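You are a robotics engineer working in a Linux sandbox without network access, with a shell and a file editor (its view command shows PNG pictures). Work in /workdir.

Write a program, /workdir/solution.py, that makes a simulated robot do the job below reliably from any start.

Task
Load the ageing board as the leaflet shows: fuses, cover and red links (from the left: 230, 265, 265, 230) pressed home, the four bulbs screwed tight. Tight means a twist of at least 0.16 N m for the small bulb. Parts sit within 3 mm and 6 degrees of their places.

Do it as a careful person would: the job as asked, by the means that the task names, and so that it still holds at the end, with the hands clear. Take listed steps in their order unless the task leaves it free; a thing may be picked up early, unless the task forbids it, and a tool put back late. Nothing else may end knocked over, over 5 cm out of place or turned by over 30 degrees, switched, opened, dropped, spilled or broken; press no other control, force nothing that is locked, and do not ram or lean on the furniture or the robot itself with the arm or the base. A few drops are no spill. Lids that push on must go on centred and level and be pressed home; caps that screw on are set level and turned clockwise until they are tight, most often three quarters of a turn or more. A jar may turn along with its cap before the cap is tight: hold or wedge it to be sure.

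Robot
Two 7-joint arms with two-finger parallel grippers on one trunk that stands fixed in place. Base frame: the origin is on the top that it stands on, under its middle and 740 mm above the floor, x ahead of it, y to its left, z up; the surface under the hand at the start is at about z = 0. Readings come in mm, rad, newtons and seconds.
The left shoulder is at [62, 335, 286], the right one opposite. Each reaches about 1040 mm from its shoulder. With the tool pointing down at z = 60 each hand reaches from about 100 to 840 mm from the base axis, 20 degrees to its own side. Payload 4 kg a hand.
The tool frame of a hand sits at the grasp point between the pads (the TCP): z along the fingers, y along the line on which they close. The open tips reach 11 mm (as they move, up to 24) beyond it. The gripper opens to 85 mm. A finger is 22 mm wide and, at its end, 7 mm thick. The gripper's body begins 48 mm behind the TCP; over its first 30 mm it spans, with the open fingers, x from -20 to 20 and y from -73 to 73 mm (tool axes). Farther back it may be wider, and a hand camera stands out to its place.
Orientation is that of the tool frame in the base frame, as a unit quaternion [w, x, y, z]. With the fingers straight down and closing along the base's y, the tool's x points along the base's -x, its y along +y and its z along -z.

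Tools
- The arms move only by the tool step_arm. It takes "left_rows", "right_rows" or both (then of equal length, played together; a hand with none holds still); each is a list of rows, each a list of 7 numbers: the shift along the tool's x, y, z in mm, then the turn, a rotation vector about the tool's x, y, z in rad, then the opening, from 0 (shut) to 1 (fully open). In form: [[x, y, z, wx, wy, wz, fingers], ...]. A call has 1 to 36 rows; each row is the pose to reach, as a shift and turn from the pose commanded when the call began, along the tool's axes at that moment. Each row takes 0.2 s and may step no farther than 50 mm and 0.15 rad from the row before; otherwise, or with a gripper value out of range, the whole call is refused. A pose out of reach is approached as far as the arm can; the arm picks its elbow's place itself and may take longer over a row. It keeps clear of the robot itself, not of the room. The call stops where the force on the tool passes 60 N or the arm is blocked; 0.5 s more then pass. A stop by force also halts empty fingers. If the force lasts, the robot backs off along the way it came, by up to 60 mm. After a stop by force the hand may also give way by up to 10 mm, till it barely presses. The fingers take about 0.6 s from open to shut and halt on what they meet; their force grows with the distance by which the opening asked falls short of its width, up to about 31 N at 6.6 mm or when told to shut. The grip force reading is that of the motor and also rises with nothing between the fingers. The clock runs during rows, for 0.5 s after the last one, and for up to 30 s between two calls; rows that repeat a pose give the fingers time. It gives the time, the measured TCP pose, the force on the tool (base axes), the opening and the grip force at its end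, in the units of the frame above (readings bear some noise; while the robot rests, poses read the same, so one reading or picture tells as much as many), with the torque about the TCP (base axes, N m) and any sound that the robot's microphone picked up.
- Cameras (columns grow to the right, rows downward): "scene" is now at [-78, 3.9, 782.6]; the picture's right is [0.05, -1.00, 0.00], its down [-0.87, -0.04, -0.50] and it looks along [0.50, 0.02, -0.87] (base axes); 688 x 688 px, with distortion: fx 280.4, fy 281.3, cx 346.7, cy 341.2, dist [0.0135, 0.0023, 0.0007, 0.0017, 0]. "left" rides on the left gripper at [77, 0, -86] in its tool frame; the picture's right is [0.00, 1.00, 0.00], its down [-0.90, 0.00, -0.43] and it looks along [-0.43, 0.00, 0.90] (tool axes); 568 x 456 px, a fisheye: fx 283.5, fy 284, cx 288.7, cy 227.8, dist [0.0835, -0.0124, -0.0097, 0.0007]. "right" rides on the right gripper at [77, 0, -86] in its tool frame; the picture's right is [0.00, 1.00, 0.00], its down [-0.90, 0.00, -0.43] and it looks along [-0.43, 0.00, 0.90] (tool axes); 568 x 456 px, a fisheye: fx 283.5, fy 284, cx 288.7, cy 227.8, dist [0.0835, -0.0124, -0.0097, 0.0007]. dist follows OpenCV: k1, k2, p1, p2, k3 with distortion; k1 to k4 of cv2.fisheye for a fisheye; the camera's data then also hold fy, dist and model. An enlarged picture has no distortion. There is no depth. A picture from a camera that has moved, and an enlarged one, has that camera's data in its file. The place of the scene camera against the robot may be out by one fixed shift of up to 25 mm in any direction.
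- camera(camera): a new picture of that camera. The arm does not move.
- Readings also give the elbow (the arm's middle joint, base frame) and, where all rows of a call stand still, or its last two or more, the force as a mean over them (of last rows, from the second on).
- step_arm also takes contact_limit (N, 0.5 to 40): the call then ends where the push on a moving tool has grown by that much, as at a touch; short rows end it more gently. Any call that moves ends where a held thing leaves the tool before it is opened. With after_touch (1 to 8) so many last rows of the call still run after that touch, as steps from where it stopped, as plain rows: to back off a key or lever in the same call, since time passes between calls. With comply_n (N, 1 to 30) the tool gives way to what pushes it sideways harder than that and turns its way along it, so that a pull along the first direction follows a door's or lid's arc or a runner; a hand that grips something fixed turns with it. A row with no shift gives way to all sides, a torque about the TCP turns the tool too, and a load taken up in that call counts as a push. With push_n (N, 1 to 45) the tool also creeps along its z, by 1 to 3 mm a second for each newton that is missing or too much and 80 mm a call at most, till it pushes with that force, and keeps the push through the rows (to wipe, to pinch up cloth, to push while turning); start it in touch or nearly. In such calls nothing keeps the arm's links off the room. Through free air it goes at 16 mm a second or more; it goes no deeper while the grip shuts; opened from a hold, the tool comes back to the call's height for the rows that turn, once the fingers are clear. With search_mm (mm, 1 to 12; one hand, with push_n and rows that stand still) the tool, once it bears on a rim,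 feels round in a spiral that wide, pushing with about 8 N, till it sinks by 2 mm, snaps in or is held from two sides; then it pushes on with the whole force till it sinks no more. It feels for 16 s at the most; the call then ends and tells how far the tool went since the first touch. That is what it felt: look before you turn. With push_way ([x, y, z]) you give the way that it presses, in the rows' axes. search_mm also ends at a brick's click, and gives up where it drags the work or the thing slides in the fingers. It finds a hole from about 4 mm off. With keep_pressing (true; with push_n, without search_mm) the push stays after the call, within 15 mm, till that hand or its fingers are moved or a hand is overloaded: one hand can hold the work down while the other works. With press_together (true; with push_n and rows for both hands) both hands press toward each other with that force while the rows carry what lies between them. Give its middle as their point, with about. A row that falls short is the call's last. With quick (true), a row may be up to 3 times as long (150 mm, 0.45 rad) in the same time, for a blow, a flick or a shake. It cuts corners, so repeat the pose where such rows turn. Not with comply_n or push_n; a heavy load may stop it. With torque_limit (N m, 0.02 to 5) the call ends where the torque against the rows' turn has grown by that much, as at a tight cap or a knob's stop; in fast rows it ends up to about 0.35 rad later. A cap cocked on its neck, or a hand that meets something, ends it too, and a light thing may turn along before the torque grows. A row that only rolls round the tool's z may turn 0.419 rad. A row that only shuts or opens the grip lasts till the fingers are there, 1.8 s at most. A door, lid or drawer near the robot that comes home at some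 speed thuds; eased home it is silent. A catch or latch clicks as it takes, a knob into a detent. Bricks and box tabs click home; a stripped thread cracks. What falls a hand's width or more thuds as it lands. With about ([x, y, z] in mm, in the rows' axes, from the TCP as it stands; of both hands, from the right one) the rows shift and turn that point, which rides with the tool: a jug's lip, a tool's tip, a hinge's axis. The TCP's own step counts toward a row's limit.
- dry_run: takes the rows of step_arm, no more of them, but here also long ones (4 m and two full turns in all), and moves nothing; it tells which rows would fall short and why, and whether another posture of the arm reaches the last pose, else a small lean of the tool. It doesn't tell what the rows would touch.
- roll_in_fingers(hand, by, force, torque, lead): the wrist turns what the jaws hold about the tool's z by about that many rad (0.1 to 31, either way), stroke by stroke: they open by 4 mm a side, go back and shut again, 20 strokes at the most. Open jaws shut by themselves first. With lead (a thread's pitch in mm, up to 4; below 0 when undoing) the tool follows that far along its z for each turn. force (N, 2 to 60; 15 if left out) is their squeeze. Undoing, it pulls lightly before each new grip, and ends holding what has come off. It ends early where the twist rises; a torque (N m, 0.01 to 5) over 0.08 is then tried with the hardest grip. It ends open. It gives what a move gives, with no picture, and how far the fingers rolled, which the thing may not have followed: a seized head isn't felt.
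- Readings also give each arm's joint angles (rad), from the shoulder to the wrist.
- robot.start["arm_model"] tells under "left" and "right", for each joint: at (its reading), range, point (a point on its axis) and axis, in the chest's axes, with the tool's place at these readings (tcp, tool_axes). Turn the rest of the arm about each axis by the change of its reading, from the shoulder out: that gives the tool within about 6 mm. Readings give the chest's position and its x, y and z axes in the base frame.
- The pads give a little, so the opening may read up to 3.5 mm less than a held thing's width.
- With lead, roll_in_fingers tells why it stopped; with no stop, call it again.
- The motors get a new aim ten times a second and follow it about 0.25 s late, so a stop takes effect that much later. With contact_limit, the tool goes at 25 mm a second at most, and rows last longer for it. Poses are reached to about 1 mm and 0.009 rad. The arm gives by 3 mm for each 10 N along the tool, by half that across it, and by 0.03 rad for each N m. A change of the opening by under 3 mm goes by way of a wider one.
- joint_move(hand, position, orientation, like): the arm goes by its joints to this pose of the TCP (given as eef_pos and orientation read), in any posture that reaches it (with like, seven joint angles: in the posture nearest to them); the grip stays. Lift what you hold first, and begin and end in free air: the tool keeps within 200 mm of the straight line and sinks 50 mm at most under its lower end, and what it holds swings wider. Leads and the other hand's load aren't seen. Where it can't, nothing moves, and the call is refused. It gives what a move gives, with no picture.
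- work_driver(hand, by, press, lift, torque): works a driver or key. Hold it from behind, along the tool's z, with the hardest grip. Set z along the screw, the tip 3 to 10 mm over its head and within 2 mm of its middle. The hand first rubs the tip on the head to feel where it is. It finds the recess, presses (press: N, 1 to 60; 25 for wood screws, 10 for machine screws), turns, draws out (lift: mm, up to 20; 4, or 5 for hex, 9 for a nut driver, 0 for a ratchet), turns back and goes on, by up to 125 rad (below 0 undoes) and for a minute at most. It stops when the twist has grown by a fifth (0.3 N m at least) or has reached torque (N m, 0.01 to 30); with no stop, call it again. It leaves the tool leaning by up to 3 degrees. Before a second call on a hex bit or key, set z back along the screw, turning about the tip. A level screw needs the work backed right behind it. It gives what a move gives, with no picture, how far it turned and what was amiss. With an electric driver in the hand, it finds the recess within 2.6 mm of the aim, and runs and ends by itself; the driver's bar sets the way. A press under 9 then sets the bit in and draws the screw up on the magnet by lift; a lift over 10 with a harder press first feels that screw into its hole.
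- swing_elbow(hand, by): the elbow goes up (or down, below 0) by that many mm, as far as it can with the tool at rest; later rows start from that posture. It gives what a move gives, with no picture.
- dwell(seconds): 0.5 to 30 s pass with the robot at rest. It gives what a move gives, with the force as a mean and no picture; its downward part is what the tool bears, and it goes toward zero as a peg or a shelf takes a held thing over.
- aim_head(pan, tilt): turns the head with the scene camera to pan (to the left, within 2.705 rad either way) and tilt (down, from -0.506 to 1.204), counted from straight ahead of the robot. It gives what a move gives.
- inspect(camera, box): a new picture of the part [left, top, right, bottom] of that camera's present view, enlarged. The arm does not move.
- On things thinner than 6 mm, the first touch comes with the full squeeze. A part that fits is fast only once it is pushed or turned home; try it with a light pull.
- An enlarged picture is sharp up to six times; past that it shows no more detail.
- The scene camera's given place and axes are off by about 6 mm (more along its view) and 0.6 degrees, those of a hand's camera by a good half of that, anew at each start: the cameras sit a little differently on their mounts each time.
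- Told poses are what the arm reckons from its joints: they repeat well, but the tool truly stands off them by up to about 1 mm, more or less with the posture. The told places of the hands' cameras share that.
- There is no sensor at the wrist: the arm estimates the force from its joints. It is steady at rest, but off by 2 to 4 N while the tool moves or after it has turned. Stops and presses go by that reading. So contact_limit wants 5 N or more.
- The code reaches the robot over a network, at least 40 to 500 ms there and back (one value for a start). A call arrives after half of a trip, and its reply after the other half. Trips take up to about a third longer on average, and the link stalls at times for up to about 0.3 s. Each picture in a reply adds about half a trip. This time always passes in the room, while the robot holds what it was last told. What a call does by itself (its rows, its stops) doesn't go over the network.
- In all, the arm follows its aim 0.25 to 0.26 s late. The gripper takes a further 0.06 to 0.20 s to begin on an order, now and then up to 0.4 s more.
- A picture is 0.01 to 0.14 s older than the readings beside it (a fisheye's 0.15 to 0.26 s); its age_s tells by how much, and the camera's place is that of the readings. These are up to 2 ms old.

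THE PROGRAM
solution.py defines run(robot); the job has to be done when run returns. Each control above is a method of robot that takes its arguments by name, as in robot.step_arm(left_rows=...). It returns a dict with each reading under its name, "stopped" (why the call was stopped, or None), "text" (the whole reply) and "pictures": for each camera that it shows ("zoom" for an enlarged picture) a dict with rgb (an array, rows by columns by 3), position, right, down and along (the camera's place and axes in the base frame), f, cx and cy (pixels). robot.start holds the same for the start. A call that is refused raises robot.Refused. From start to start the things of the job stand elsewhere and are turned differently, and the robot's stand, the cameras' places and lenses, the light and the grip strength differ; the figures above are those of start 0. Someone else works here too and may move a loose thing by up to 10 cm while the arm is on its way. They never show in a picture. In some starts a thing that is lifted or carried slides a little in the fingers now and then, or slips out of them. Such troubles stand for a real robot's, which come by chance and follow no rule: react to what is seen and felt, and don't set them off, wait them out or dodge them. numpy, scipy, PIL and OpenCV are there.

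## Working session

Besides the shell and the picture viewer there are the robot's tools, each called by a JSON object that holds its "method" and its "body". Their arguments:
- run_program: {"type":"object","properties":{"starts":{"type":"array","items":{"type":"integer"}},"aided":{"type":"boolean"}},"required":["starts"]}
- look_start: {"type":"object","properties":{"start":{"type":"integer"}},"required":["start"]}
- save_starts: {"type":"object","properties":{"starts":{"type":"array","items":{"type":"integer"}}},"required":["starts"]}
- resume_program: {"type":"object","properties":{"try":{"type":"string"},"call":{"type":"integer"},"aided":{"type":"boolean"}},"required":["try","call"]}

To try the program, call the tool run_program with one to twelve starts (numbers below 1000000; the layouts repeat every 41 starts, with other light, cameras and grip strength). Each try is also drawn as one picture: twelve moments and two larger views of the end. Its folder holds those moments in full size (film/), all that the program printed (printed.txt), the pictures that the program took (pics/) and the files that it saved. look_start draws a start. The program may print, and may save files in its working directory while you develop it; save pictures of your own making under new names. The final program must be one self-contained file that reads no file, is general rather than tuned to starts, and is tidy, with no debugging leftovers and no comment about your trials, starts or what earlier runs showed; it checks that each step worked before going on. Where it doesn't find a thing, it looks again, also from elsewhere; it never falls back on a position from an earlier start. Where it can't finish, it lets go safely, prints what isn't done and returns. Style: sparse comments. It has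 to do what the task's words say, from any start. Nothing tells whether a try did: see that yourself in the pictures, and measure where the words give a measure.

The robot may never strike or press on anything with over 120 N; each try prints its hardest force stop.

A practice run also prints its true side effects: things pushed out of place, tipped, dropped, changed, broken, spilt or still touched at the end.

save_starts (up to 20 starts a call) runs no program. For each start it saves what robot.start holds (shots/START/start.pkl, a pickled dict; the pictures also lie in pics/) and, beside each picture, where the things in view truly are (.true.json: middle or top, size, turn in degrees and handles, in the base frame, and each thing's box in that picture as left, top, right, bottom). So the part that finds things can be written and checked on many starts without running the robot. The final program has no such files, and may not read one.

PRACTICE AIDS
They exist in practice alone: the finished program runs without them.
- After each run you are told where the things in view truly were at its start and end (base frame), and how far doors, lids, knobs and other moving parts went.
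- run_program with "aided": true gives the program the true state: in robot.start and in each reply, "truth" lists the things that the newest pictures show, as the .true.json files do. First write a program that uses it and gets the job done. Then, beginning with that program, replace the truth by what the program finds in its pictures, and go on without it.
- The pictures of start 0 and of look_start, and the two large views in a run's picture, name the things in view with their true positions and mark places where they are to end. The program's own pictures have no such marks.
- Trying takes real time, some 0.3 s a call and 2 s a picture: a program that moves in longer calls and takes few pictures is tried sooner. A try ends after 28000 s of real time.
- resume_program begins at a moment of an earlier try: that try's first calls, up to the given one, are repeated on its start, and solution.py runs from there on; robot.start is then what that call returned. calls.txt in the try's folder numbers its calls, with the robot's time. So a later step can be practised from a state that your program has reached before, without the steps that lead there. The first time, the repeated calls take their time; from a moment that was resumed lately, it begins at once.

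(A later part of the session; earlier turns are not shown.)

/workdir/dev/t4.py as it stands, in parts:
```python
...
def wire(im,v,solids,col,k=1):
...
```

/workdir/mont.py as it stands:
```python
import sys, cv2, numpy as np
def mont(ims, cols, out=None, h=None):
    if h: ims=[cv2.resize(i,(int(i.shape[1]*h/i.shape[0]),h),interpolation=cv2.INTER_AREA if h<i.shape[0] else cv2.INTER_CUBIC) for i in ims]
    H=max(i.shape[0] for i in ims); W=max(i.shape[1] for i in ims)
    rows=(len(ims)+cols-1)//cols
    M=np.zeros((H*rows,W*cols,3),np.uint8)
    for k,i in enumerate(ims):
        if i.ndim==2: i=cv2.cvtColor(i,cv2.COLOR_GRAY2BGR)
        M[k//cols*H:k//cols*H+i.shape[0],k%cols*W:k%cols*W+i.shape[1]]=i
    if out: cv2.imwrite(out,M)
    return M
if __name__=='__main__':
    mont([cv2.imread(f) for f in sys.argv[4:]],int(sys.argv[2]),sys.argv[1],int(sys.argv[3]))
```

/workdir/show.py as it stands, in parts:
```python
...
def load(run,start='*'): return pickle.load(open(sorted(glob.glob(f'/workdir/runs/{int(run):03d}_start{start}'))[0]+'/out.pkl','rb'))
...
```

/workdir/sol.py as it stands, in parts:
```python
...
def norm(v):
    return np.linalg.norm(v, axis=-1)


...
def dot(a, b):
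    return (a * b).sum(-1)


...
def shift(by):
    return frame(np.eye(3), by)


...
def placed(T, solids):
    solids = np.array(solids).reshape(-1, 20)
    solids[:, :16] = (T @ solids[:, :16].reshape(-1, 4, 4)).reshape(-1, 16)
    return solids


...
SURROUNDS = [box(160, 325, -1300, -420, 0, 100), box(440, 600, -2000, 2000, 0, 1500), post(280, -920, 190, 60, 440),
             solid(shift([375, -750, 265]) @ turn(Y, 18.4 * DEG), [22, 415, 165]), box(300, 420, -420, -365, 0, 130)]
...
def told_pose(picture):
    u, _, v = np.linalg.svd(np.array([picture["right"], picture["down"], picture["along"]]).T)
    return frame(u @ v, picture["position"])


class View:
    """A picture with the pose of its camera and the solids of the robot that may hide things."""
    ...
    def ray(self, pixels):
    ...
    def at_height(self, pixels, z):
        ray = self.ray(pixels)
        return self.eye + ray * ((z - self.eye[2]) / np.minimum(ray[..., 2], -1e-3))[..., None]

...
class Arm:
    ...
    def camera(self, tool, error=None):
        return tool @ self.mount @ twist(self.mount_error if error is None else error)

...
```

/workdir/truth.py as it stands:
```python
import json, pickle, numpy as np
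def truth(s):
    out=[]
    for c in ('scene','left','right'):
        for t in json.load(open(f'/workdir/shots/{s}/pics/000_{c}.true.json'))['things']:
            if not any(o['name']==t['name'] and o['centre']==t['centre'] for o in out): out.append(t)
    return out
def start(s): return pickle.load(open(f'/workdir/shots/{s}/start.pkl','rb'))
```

```bash
cd /workdir && sed -n 31,200p runs/007*/printed.txt | grep -v STOP | cut -c1-110 | head -70; cd dev && python3 t6.py 9:2 9:20 10:24 10:25 10:31 10:34 11:12 11:6 11:26 11:32 11:38
```

```text
39 {'contact_limit': 6} p [294.8, -20.4, 74.7] F [-0.3, -1.4, 1.7] gap 0.0 21.8
   truth [295.0, -19.0, 46.0] 90.0 36 
40 {'push_n': 10} p [294.9, -20.4, 74.4] F [-1.5, -3.1, 10.9] gap 0.0 22.1
   truth [295.0, -19.0, 46.0] 90.0 36 
41 {'push_n': 20} p [295.0, -20.6, 74.0] F [-2.4, -5.3, 20.6] gap 0.0 22.0
   truth [295.0, -19.0, 46.0] 90.0 37 
42 {'push_n': 30} p [295.1, -20.5, 73.8] F [-3.7, -7.3, 30.0] gap 0.0 22.3
   truth [295.0, -19.0, 46.0] 90.0 38 
47 {'contact_limit': 8} p [443.4, -270.8, 45.3] F [0.8, -1.0, 0.7] gap 26.0 0.2
48 {} p [443.4, -270.9, 45.4] F [0.6, -1.2, 1.0] gap 12.7 31.8
   truth [236.0, 150.0, 73.0] 90.0 0 
53 {'contact_limit': 6} p [236.9, 149.0, 85.8] F [1.5, 0.0, -2.0] gap 12.7 31.7
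   truth [237.0, 149.0, 60.0] 90.0 0 
54 {'push_n': 20, 'search_mm': 3} p [237.1, 148.7, 78.3] F [0.7, -0.9, 2.1] gap 12.7 31.0
   truth [237.0, 149.0, 52.0] 90.0 0 
57 {} p [236.9, 149.0, 116.0] F [2.8, -0.3, -1.4] gap 0.0 25.9
58 {'contact_limit': 6} p [236.7, 149.1, 95.0] F [-1.7, -0.4, 2.2] gap 0.0 25.5
59 {'push_n': 35} p [236.9, 149.7, 94.4] F [-4.2, -11.2, 35.3] gap 0.0 22.1
   truth [237.0, 150.0, 52.0] 90.0 0 
65 {'contact_limit': 8} p [461.4, 436.9, 51.9] F [-1.3, -0.2, 0.4] gap 25.6 0.1
66 {} p [461.4, 437.0, 52.2] F [-1.7, 0.4, 0.6] gap 9.9 32.1
   truth [292.0, 20.0, 80.0] -90.0 0 
72 {'contact_limit': 6} p [291.9, 19.3, 89.3] F [-1.8, -0.4, 1.9] gap 9.9 31.9
   truth [292.0, 20.0, 57.0] -90.0 0 
73 {'push_n': 20, 'search_mm': 3} p [295.2, 19.8, 84.2] F [-1.4, 0.9, 0.8] gap 9.9 31.4
   truth [295.0, 20.0, 52.0] -90.0 0 
76 {} p [294.5, 19.6, 112.1] F [-0.9, 0.5, -0.1] gap 0.0 24.6
77 {'contact_limit': 6} p [295.0, 19.2, 96.0] F [-0.9, -1.1, 1.3] gap 0.0 24.3
78 {'push_n': 35} p [295.0, 19.1, 95.9] F [-4.9, 6.7, 33.8] gap 0.0 22.2
   truth [295.0, 20.0, 52.0] -90.0 0 
83 {'contact_limit': 8} p [331.3, 259.3, 73.1] F [-0.2, -0.7, 0.1] gap 64.0 0.0
84 {} p [331.5, 259.3, 73.3] F [-0.3, -0.1, 0.4] gap 44.0 31.3
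   truth [357.0, 139.0, 123.0] 59.0 1 
89 {'contact_limit': 6} p [356.6, 140.1, 114.2] F [-2.1, 0.9, 0.5] gap 44.0 31.3
   truth [357.0, 140.0, 90.0] 59.0 0 
['time_s: 241.9', 'left_eef_pos: [357.2, 139.7, 105.5]', 'left_orientation: [0.004, -0.388, 0.921, 0.008]', 'l
   truth [357.0, 140.0, 81.0] -114.0 0 
['time_s: 254.0', 'left_eef_pos: [357.2, 139.8, 105.5]', 'left_orientation: [0.005, -0.352, 0.936, 0.007]', 'l
   truth [357.0, 140.0, 81.0] -119.0 0 
9:2 [ 0.1  0.6  0.2  2.6 -0.6  0.7  0.9  0.3  0.3 -0.  -3.8  2.6  0.1  0.  -3.5] 0.21 [3.7 4.1]
9:20 [-1.1  0.4 -0.6  0.3  4.4  2.8  0.1  1.4 -0.4  3.6 -0.1 -4.4 -0.2  1.   4.3] 0.26 [3.6 4.7 4.7 3.9]
10:24 [-0.1  0.1  0.4  1.4  0.6 -1.2 -0.6 -1.4 -0.9 -0.9  4.3 -7.3  1.3 -0.3  9.4] 0.24 [3.]
10:25 [-0.   0.9 -0.3  2.6 -0.3  0.5 -0.2 -0.1 -0.5 -1.5  0.   2.5 -0.2  0.3 -3.4] 0.22 [3.8 3.7]
10:31 [-0.7  0.8 -0.6  2.6  2.9 -2.6  0.2 -0.3 -0.6 -1.7 -0.4 -1.  -0.2  0.4  0.9] 0.33 [4.5 3.8 3.2]
10:34 [-0.6  0.5  0.   2.9  2.7 -2.   2.2  1.  -0.4  2.2 -6.7  0.3 -0.6  0.2 -2.3] 0.3 [3.3 3.5 3.7 3.8]
11:12 [-0.8  0.2 -0.3  1.8  3.5 -1.2 -0.9 -0.2 -0.2 -2.3  1.6  0.9  0.8 -0.2  1.7] 0.34 [3.5 3.3]
11:6 [-1.2 -1.1 -0.3 -4.   5.7  1.7 -0.7 -0.3 -0.5 -0.9  0.1  2.8 -0.6 -0.2 -2.9] 0.39 [4.9 3.4]
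11:26 [-0.7  0.8 -0.8  2.   3.9  0.1  0.1 -0.5 -0.1 -1.3  0.3  0.2  0.  -0.7  1.1] 0.27 [4.5 2.9]
11:32 [-1.8  0.3  0.4  1.3  3.5  2.5 -1.3  0.2  0.5 -1.9  6.8 -4.9 -0.1 -0.2 -1.2] 0.28 [4.6 3.1 2.3]
11:38 [ 0.8  0.2  0.1  1.7 -1.8 -0.3  1.1  0.8 -0.1  1.  -2.6 -2.  -0.3  0.2  0.2] 0.31 [4.3 4.  4.7]
holes [-0.   -0.    0.   -0.21  0.  ] [0.   0.   0.   0.07 0.  ]
trayholes [ 0.01  0.16 -0.96 -0.13  0.  ] [0.31 0.24 0.25 0.06 0.  ]
sock [0.24 0.01 0.31 0.02 0.  ] [0.18 0.28 0.28 0.12 0.  ]
board [ 0.02  0.04  0.51 -0.03 -0.07] [0.16 0.26 0.24 0.15 0.16]
strip [ 0.01  0.15  0.7  -0.24 -0.41] [0.17 0.26 0.36 0.1  0.17]
bar [-0.06  0.    0.21 -0.25 -0.04] [0.14 0.3  0.32 0.16 0.29]
tray [-0.12  0.15 -0.84 -0.38 -0.29] [0.35 0.24 0.43 0.25 0.19]
```

```bash
cd /workdir && python3 -c "
import cv2
from mont import mont
ims=[cv2.imread(f'shots/{s}/pics/000_{c}.png') for s,c in ((14,'scene'),(14,'right'),(33,'scene'),(37,'scene'))]
mont(ims,2,'v/a.png',688)
"; python3 show.py 11:14 c 1 30 | cut -c1-260; python3 -c "
from truth import *
for s in range(41):
    t=[t for t in truth(s) if 'leaflet' in t['name']][0]; b=[t['centre'] for t in truth(s) if 'bulb' in t['name'] and t['centre'][2]==49]; print(s,t['centre'][:2],b[:1],end='; ')
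"
```

```text
1 l 1.4 4  [456.9, 563.0, 370.1] q [-0.1, 0.4, 0.7, 1.2, -0.2, 1.6, -2.4] ez 674 F [-1, 1, 1] g 85.2 
2 l 5.7 19  [-168.0, 719.1, 369.7] q [-1.7, 0.4, 0.7, 1.3, -0.2, 1.6, 0.2] ez 677 F [4, -1, 4] g 85.2 
3 camera {'camera': 'scene'}
4 inspect {'camera': 'scene', 'box': [286, 281, 458, 453]}
5 r 15.1 25  [330.4, -535.3, 480.5] q [0.1, 0.1, 0.8, 1.2, -0.1, 1.8, 1.3] ez 704 F [4, 1, 4] g 85.2 
6 r 20.4 24  [-168.5, -715.9, 372.8] q [-1.3, 0.5, 1.4, 1.3, -0.5, 1.6, 0.5] ez 652 F [6, 13, 5] g 85.2 
7 l 26.8 21  [311.2, 727.9, 184.9] q [-1.0, 0.5, -0.0, 1.6, 0.0, 1.0, 1.4] ez 656 F [6, -4, 7] g 85.2 
8 inspect {'camera': 'left', 'box': [214, 0, 568, 354]}
9 l 32.5 9  [335.0, 513.7, 162.3] q [0.2, 0.4, 0.8, 2.1, -0.0, 0.9, 0.1] ez 675 F [6, -1, 8] g 85.2 
10 inspect {'camera': 'left', 'box': [2, 0, 356, 354]}
11 l 39.0 17  [256.0, 588.6, 202.1] q [-0.2, 0.5, 1.2, 1.9, -0.5, 1.4, -0.7] ez 649 F [3, -1, 5] g 85.2 
12 inspect {'camera': 'left', 'box': [214, 0, 568, 354]}
13 l 43.7 14  [-167.4, 720.1, 368.5] q [-1.4, 0.5, 1.1, 1.3, -0.4, 1.6, 0.4] ez 659 F [3, -2, 5] g 85.2 
14 inspect {'camera': 'scene', 'box': [325, 324, 513, 512]}
15 inspect {'camera': 'scene', 'box': [280, 273, 426, 419]}
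16 inspect {'camera': 'scene', 'box': [244, 234, 370, 360]}
17 r 47.0 26  [-181.9, -706.8, 470.5] q [-1.5, 0.5, 1.1, 0.9, -0.4, 1.9, 0.3] ez 660 F [2, 1, 2] g 85.2 {'stopped': 'stopped in row 7 (right hand): the arm was blocked (hand on something outside); the commanded pose is now the measured one', 'stops so far': 1,
18 r 53.9 23  [380.8, -385.5, 482.3] q [-0.0, 0.1, 0.2, 1.2, -0.1, 1.9, 0.7] ez 705 F [3, 2, 3] g 85.2 {'stops so far': 1}
19 r 57.5 22  [127.5, -719.2, 407.8] q [-0.6, 0.1, 0.8, 1.4, -0.0, 1.5, 0.4] ez 703 F [2, 1, 4] g 85.2 {'stopped': 'stopped in row 16 (right hand): the force on the tool passed its limit at 60 N (the readings are from after the stop); the commanded pose is now
0 [521.0, 45.0] [[230.0, 241.0, 49.0]]; 1 [532.0, 143.0] [[248.0, 390.0, 49.0]]; 2 [605.0, -41.0] [[332.0, 260.0, 49.0]]; 3 [607.0, -24.0] [[248.0, 290.0, 49.0]]; 4 [598.0, 114.0] []; 5 [556.0, 52.0] [[332.0, 290.0, 49.0]]; 6 [493.0, 615.0] [[282.0, 840.0, 49.0]]; 7 [531.0, 113.0] []; 8 [615.0, -48.0] [[248.0, 290.0, 49.0]]; 9 [584.0, -80.0] [[248.0, 240.0, 49.0]]; 10 [567.0, 68.0] [[248.0, 390.0, 49.0]]; 11 [567.0, 16.0] [[303.0, 356.0, 49.0]]; 12 [543.0, -115.0] [[198.0, 240.0, 49.0]]; 13 [556.0, -26.0] [[198.0, 260.0, 49.0]]; 14 [624.0, 590.0] [[263.0, 845.0, 49.0]]; 15 [616.0, 193.0] [[332.0, 490.0, 49.0]]; 16 [610.0, 164.0] [[293.0, 490.0, 49.0]]; 17 [550.0, 135.0] [[332.0, 390.0, 49.0]]; 18 [559.0, -49.0] [[294.0, 198.0, 49.0]]; 19 [549.0, 71.0] [[248.0, 310.0, 49.0]]; 20 [463.0, 77.0] [[198.0, 290.0, 49.0]]; 21 [502.0, 29.0] [[282.0, 160.0, 49.0]]; 22 [581.0, -8.0] [[339.0, 243.0, 49.0]]; 23 [571.0, 88.0] [[248.0, 260.0, 49.0]]; 24 [527.0, 111.0] [[219.0, 511.0, 49.0]]; 25 [571.0, -150.0] [[247.0, 290.0, 49.0]]; 26 [516.0, -29.0] [[239.0, 240.0, 49.0]]; 27 [607.0, -81.0] [[248.0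, 240.0, 49.0]]; 28 [600.0, -21.0] [[248.0, 310.0, 49.0]]; 29 [612.0, -38.0] [[248.0, 290.0, 49.0]]; 30 [575.0, 54.0] [[332.0, 290.0, 49.0]]; 31 [596.0, -56.0] [[248.0, 290.0, 49.0]]; 32 [603.0, 13.0] [[272.0, 267.0, 49.0]]; Traceback (most recent call last):
  File "<string>", line 4, in <module>
    t=[t for t in truth(s) if 'leaflet' in t['name']][0]; b=[t['centre'] for t in truth(s) if 'bulb' in t['name'] and t['centre'][2]==49]; print(s,t['centre'][:2],b[:1],end='; ')
      ~~~~~~~~~~~~~~~~~~~~~~~~~~~~~~~~~~~~~~~~~~~~~~~^^^
IndexError: list index out of range
```

View /workdir/v/a.png

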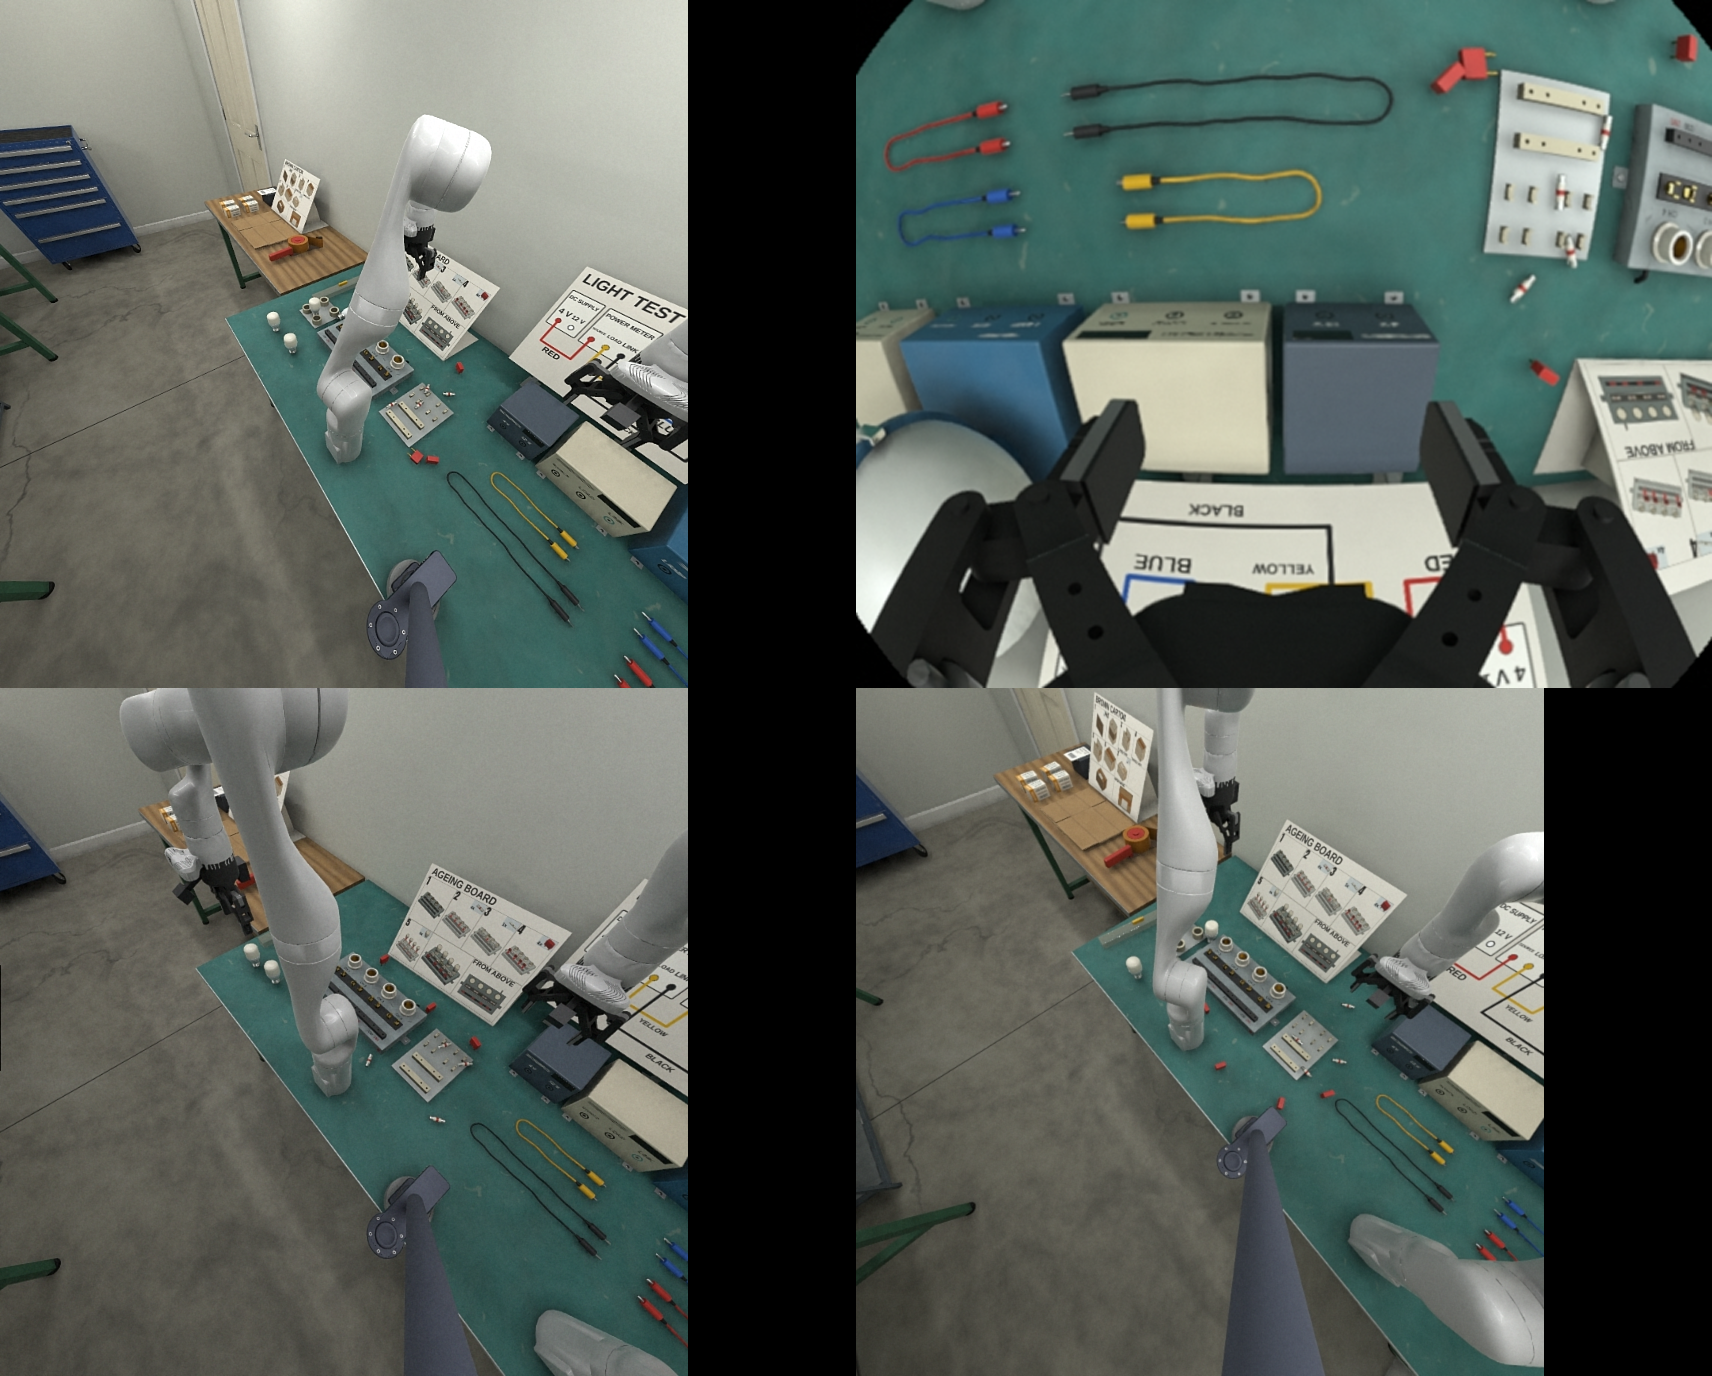

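```bash
cd /workdir && cat > solution.py <<'E'
import pickle
def run(robot):
    out=[]
    for pan,tilt in ((-0.7,0.7),(-1.57,0.7),(-2.4,0.7),(1.57,0.7),(2.6,0.7)):
        robot.aim_head(pan=pan,tilt=tilt); robot.dwell(seconds=0.6); out.append(robot.camera(camera='scene')['pictures']['scene'])
    pickle.dump(out,open('out.pkl','wb'))
E
```

```text
(no output)
```

{"method": "run_program", "body": {"starts": [14], "aided": true}}

```text
start 14: the program ran to its end; ended at 17 s after 15 calls; force stops 0; side effects: none; picture: runs/012_start14/film.png
truly, at the start (base frame, mm): cartridge fuse middle [250.0, 351.0, 11.0], turned -7.0 degrees; cartridge fuse middle [433.0, 277.0, 5.0], turned 143.0 degrees; cartridge fuse middle [385.0, 328.0, 11.0], turned 26.0 degrees; cartridge fuse middle [322.0, 301.0, 11.0], turned -175.0 degrees; red link plug middle [126.0, 458.0, 19.0], turned -6.0 degrees; red link plug middle [204.0, 197.0, 7.0], turned 10.0 degrees; red link plug middle [226.0, 159.0, 19.0], turned -42.0 degrees; red link plug middle [530.0, 322.0, 19.0], turned -117.0 degrees; small bulb middle [93.0, 866.0, 43.0], turned 21.0 degrees; small bulb middle [95.0, 729.0, 43.0], turned -22.0 degrees; small bulb middle [263.0, 845.0, 49.0], turned 87.0 degrees; small bulb middle [362.0, 767.0, 22.0], turned 92.0 degrees; clear fuse cover middle [459.0, 934.0, 20.0], turned -1.0 degrees; ageing leaflet middle [624.0, 590.0, 133.0], turned -91.0 degrees; yellow lead middle [345.0, -31.0, 3.0]; yellow plug middle [365.0, -136.0, 7.0], turned -2.0 degrees
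truly, at the end (base frame, mm): cartridge fuse middle [250.0, 351.0, 11.0], turned -7.0 degrees; cartridge fuse middle [433.0, 277.0, 5.0], turned 143.0 degrees; cartridge fuse middle [385.0, 328.0, 11.0], turned 26.0 degrees; cartridge fuse middle [322.0, 301.0, 11.0], turned -175.0 degrees; red link plug middle [126.0, 458.0, 19.0], turned -6.0 degrees; red link plug middle [204.0, 197.0, 7.0], turned 10.0 degrees; red link plug middle [226.0, 159.0, 19.0], turned -42.0 degrees; red link plug middle [530.0, 322.0, 19.0], turned -117.0 degrees; small bulb middle [93.0, 866.0, 43.0], turned 21.0 degrees; small bulb middle [95.0, 729.0, 43.0], turned -22.0 degrees; small bulb middle [263.0, 845.0, 49.0], turned 87.0 degrees; small bulb middle [362.0, 767.0, 22.0], turned 92.0 degrees; clear fuse cover middle [459.0, 934.0, 20.0], turned -1.0 degrees; ageing leaflet middle [624.0, 590.0, 133.0], turned -91.0 degrees; yellow lead middle [345.0, -31.0, 3.0]; yellow plug middle [365.0, -136.0, 7.0], turned -2.0 degrees
```

```bash
cd /workdir && cat dev/t4.py | head -20; python3 -c "
import sys; sys.path.insert(0,'dev')
import cv2,pickle
from sol import *; from t4 import wire
from mont import mont
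ims=[]
for p in pickle.load(open('runs/012_start14/out.pkl','rb')):
    im=p['rgb'][:,:,::-1].copy(); v=View(p,told_pose(p))
    if len(ims)<2: wire(im,v,placed(shift([295,570,0]),[SURROUNDS[0],SURROUNDS[2],SURROUNDS[3]]),(255,0,255))
    ims.append(im)
mont(ims[:4],2,'v/a.png',688)
"
```

```text
import sys; sys.path[:0]=['/workdir']
from show import *; from sol import *
def wire(im,v,solids,col,k=1):
    for row in solids:
        T,h,r=row[:16].reshape(4,4),row[16:19],row[19]
        if r: ring=r*compass(24)
        else: ring=np.array([[1,1,0],[1,-1,0],[-1,-1,0],[-1,1,0]])*h
        segs=[(a+s*h[2]*Z,b+s*h[2]*Z) for a,b in zip(ring,np.roll(ring,1,0)) for s in(-1,1)]+[(a-h[2]*Z,a+h[2]*Z) for a in ring[::6 if r else 1]]
        for a,b in segs:
            P=apply(T,np.linspace(a,b,10)); ok=dot(P-v.eye,v.pose[:3,2])>5
            if ok.sum()>1: cv2.polylines(im,[((v.project(P[ok])+.5)*k-.5).round().astype(np.int32)],False,col,1)
if __name__=='__main__':
    L=load(10,34); ims=[]
    for n,T in zip((39,40),L['hand']):
        v=view(L,n); im=cv2.resize((255*(image(L,n)/255)**.6).astype(np.uint8),None,fx=2,fy=2,interpolation=cv2.INTER_CUBIC)
        wire(im,v,placed(T,pads(20)+knuckles(20)),(0,255,0),2); wire(im,v,placed(T,HAND),(0,0,255),2); ims.append(im[:800,230:930])
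    A=load(10,14); mont(ims+[np.vstack([cv2.resize(image(A,n),(400,400)) for n in (0,3)])],3,'v/a.png')
```

View /workdir/v/a.png

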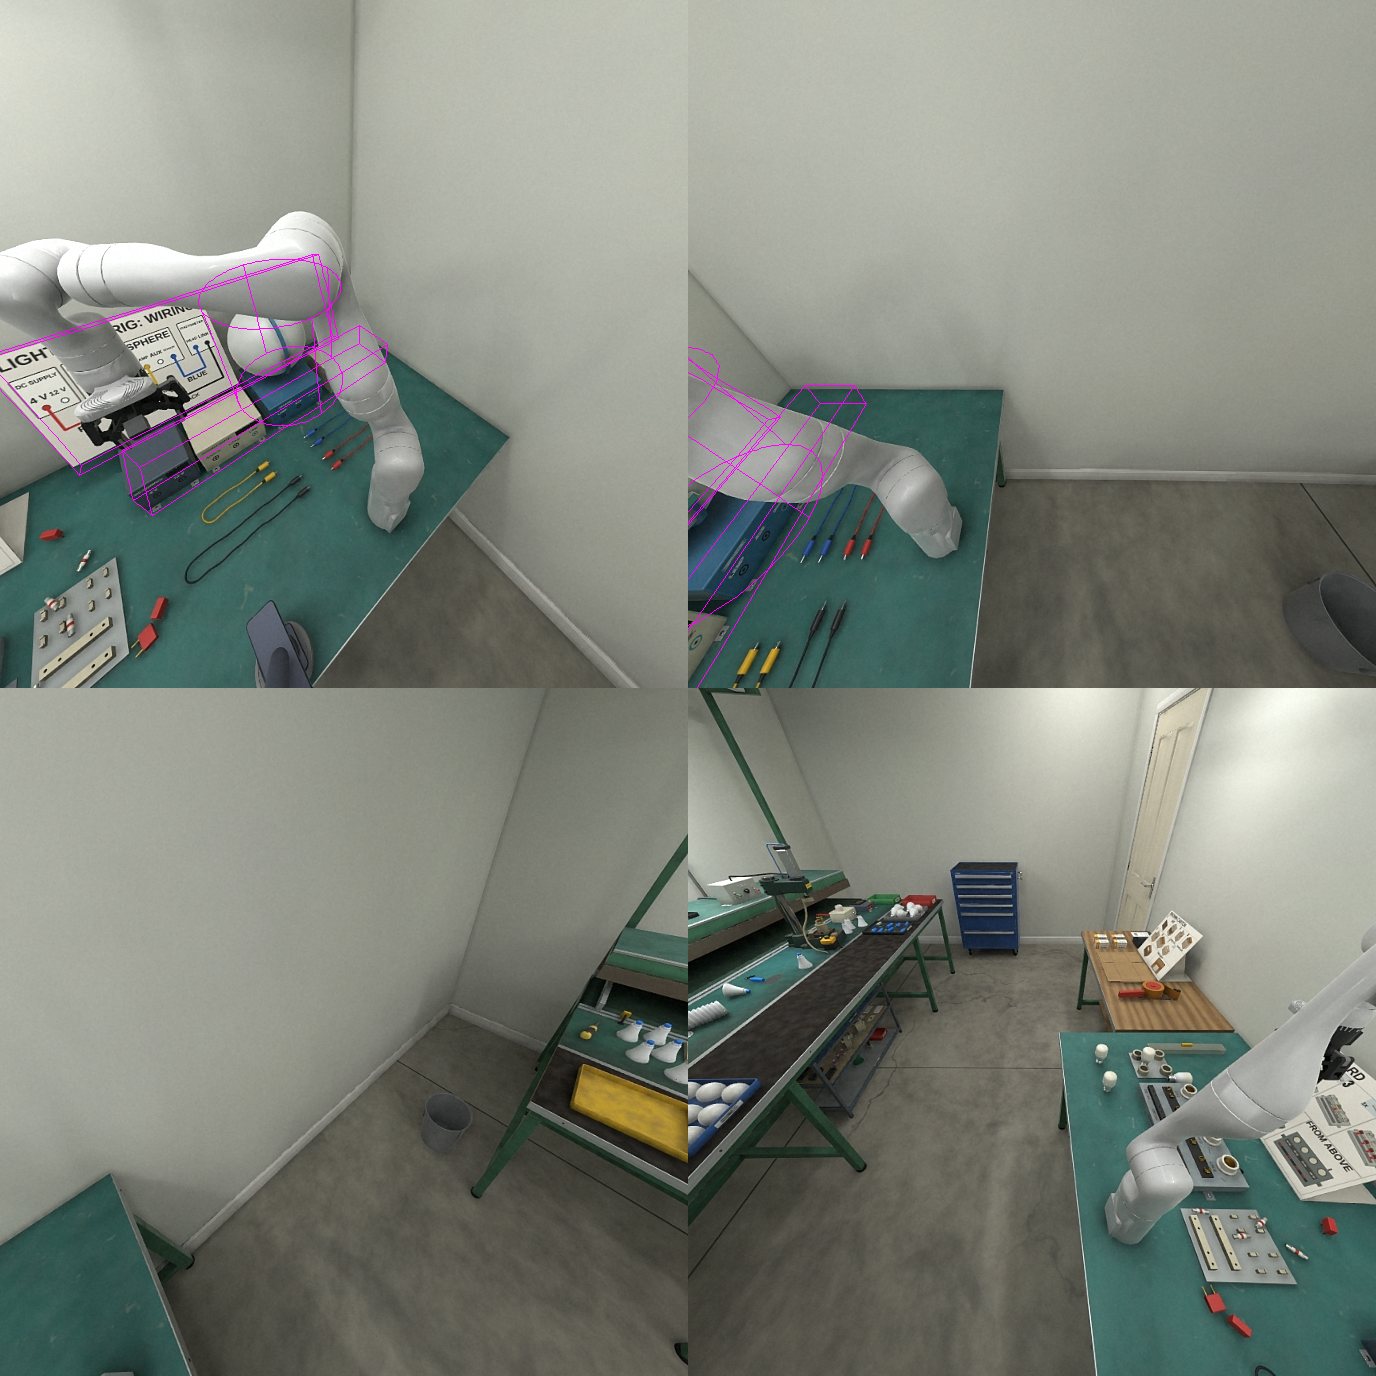

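```bash
cd /workdir && python3 -c "
import pickle
from sol import *
from truth import *
P=pickle.load(open('runs/012_start14/out.pkl','rb')); V=[View(p,told_pose(p)) for p in P]; o=np.array([295,570,0])
print(V[1].at_height(np.array([[1003-688,390],[795-688,389]]),0)-o, V[1].at_height(np.array([[1100-688,480]]),-740)-o)
print('back wall',V[0].at_height(np.array([[30,490]]),0)-o)
v=V[0]; r=v.ray(np.array([266,338])); a=np.arccos(dot(r,v.ray(np.array([227,338]))))
for z in (180,200,220,250,280): c=v.at_height(np.array([266,338]),z); print(c-o,norm(c-v.eye)*np.sin(a))
p=start(14)['pictures']['right']; h=View(p,told_pose(p)); k=456/688
rays=h.ray(np.array([[900-856,418],[980-856,450],[1025-856,510],[860-856,445]])*k)
for z in (180,200,220,250,280): c=v.at_height(np.array([266,338]),z); print(z,norm(np.cross(c-h.eye,rays)))
print('other leaflet',V[3].at_height(np.array([[1168-688,980-688]]),0)-o,V[3].at_height(np.array([[1155-688,990-688]]),40)-o)
for s in range(41): S=start(s); print(s,np.round(S['left_eef_pos']).astype(int).tolist(),np.round(S['right_eef_pos']).astype(int).tolist(),round(S['head pan, tilt'][0],1),end='; ')
"
```

```text
[[-3.33330628e+02 -1.35996605e+03 -1.13686838e-13]
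 [ 4.56967569e+02 -1.36661530e+03  0.00000000e+00]] [[ -811.22807969 -1349.77377605  -740.        ]]
back wall [[ 448.85417144 -181.45745599    0.        ]]
[ 408.71597834 -913.75116846  180.        ] 130.00652101413792
[ 384.16587683 -905.14085032  200.        ] 125.91890834272971
[ 359.61577533 -896.53053218  220.        ] 121.83129567132151
[ 322.79062307 -883.61505497  250.        ] 115.69987666420921
[ 285.96547082 -870.69957776  280.        ] 109.56845765709689
180 [193.23726593 135.91134109  83.43380855 195.76882704]
200 [178.32790578 130.54707327  88.65206433 177.6469901 ]
220 [164.27892582 126.52952603  94.67792277 160.10387773]
250 [145.36120631 123.30450764 104.92193876 135.36537733]
280 [130.02642288 123.65472216 116.26893577 113.61479712]
other leaflet [[323.59966209 950.40231822   0.        ]] [[179.75690833 778.70664427  40.        ]]
0 [366, 89, 357] [459, -291, 335] 0.0; 1 [442, 317, 293] [375, -27, 306] 0.2; 2 [424, 178, 315] [496, -223, 310] 0.1; 3 [455, 66, 368] [393, -239, 365] 0.0; 4 [472, 270, 307] [434, -152, 354] 0.2; 5 [446, 112, 322] [373, -269, 361] 0.0; 6 [416, 628, 263] [376, 9, 289] 0.9; 7 [408, 476, 280] [371, 60, 311] 0.4; 8 [452, 82, 298] [451, -303, 293] -0.0; 9 [443, 127, 259] [374, -268, 326] 0.1; 10 [453, 366, 368] [373, -52, 342] 0.3; 11 [471, 270, 367] [536, -92, 260] 0.2; 12 [458, -40, 368] [537, -515, 262] -0.0; 13 [442, 128, 337] [424, -180, 343] 0.1; 14 [457, 563, 313] [376, 14, 342] 1.0; 15 [419, 548, 292] [375, 30, 366] 0.4; 16 [438, 449, 344] [375, -23, 360] 0.4; 17 [467, 471, 364] [375, -25, 304] 0.2; 18 [544, -6, 305] [529, -428, 274] -0.0; 19 [404, 219, 338] [501, -210, 276] 0.2; 20 [480, 255, 262] [434, -150, 302] 0.1; 21 [537, 84, 319] [378, -261, 359] -0.1; 22 [437, 144, 355] [504, -299, 262] 0.0; 23 [465, 282, 312] [442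, -125, 294] 0.1; 24 [427, 440, 318] [376, 10, 290] 0.5; 25 [538, 82, 291] [482, -381, 352] 0.0; 26 [456, 54, 369] [452, -513, 261] -0.2; 27 [457, 48, 367] [454, -300, 324] -0.0; 28 [427, 337, 316] [364, -96, 348] 0.3; 29 [536, 91, 285] [408, -212, 365] 0.0; 30 [447, 107, 267] [461, -288, 356] 0.1; 31 [454, 77, 354] [451, -303, 298] 0.1; 32 [456, 61, 368] [487, -329, 267] -0.0; 33 [62, 676, 309] [371, 61, 298] 0.9; 34 [460, -1, 368] [493, -375, 271] -0.1; 35 [398, 610, 347] [374, 43, 362] 0.7; 36 [393, 513, 333] [374, 45, 346] 0.8; 37 [417, 627, 291] [373, 46, 238] 0.9; 38 [170, 662, 319] [370, 65, 286] 0.7; 39 [392, 376, 353] [375, -31, 337] 0.3; 40 [453, 75, 368] [472, -270, 329] -0.0; 
```

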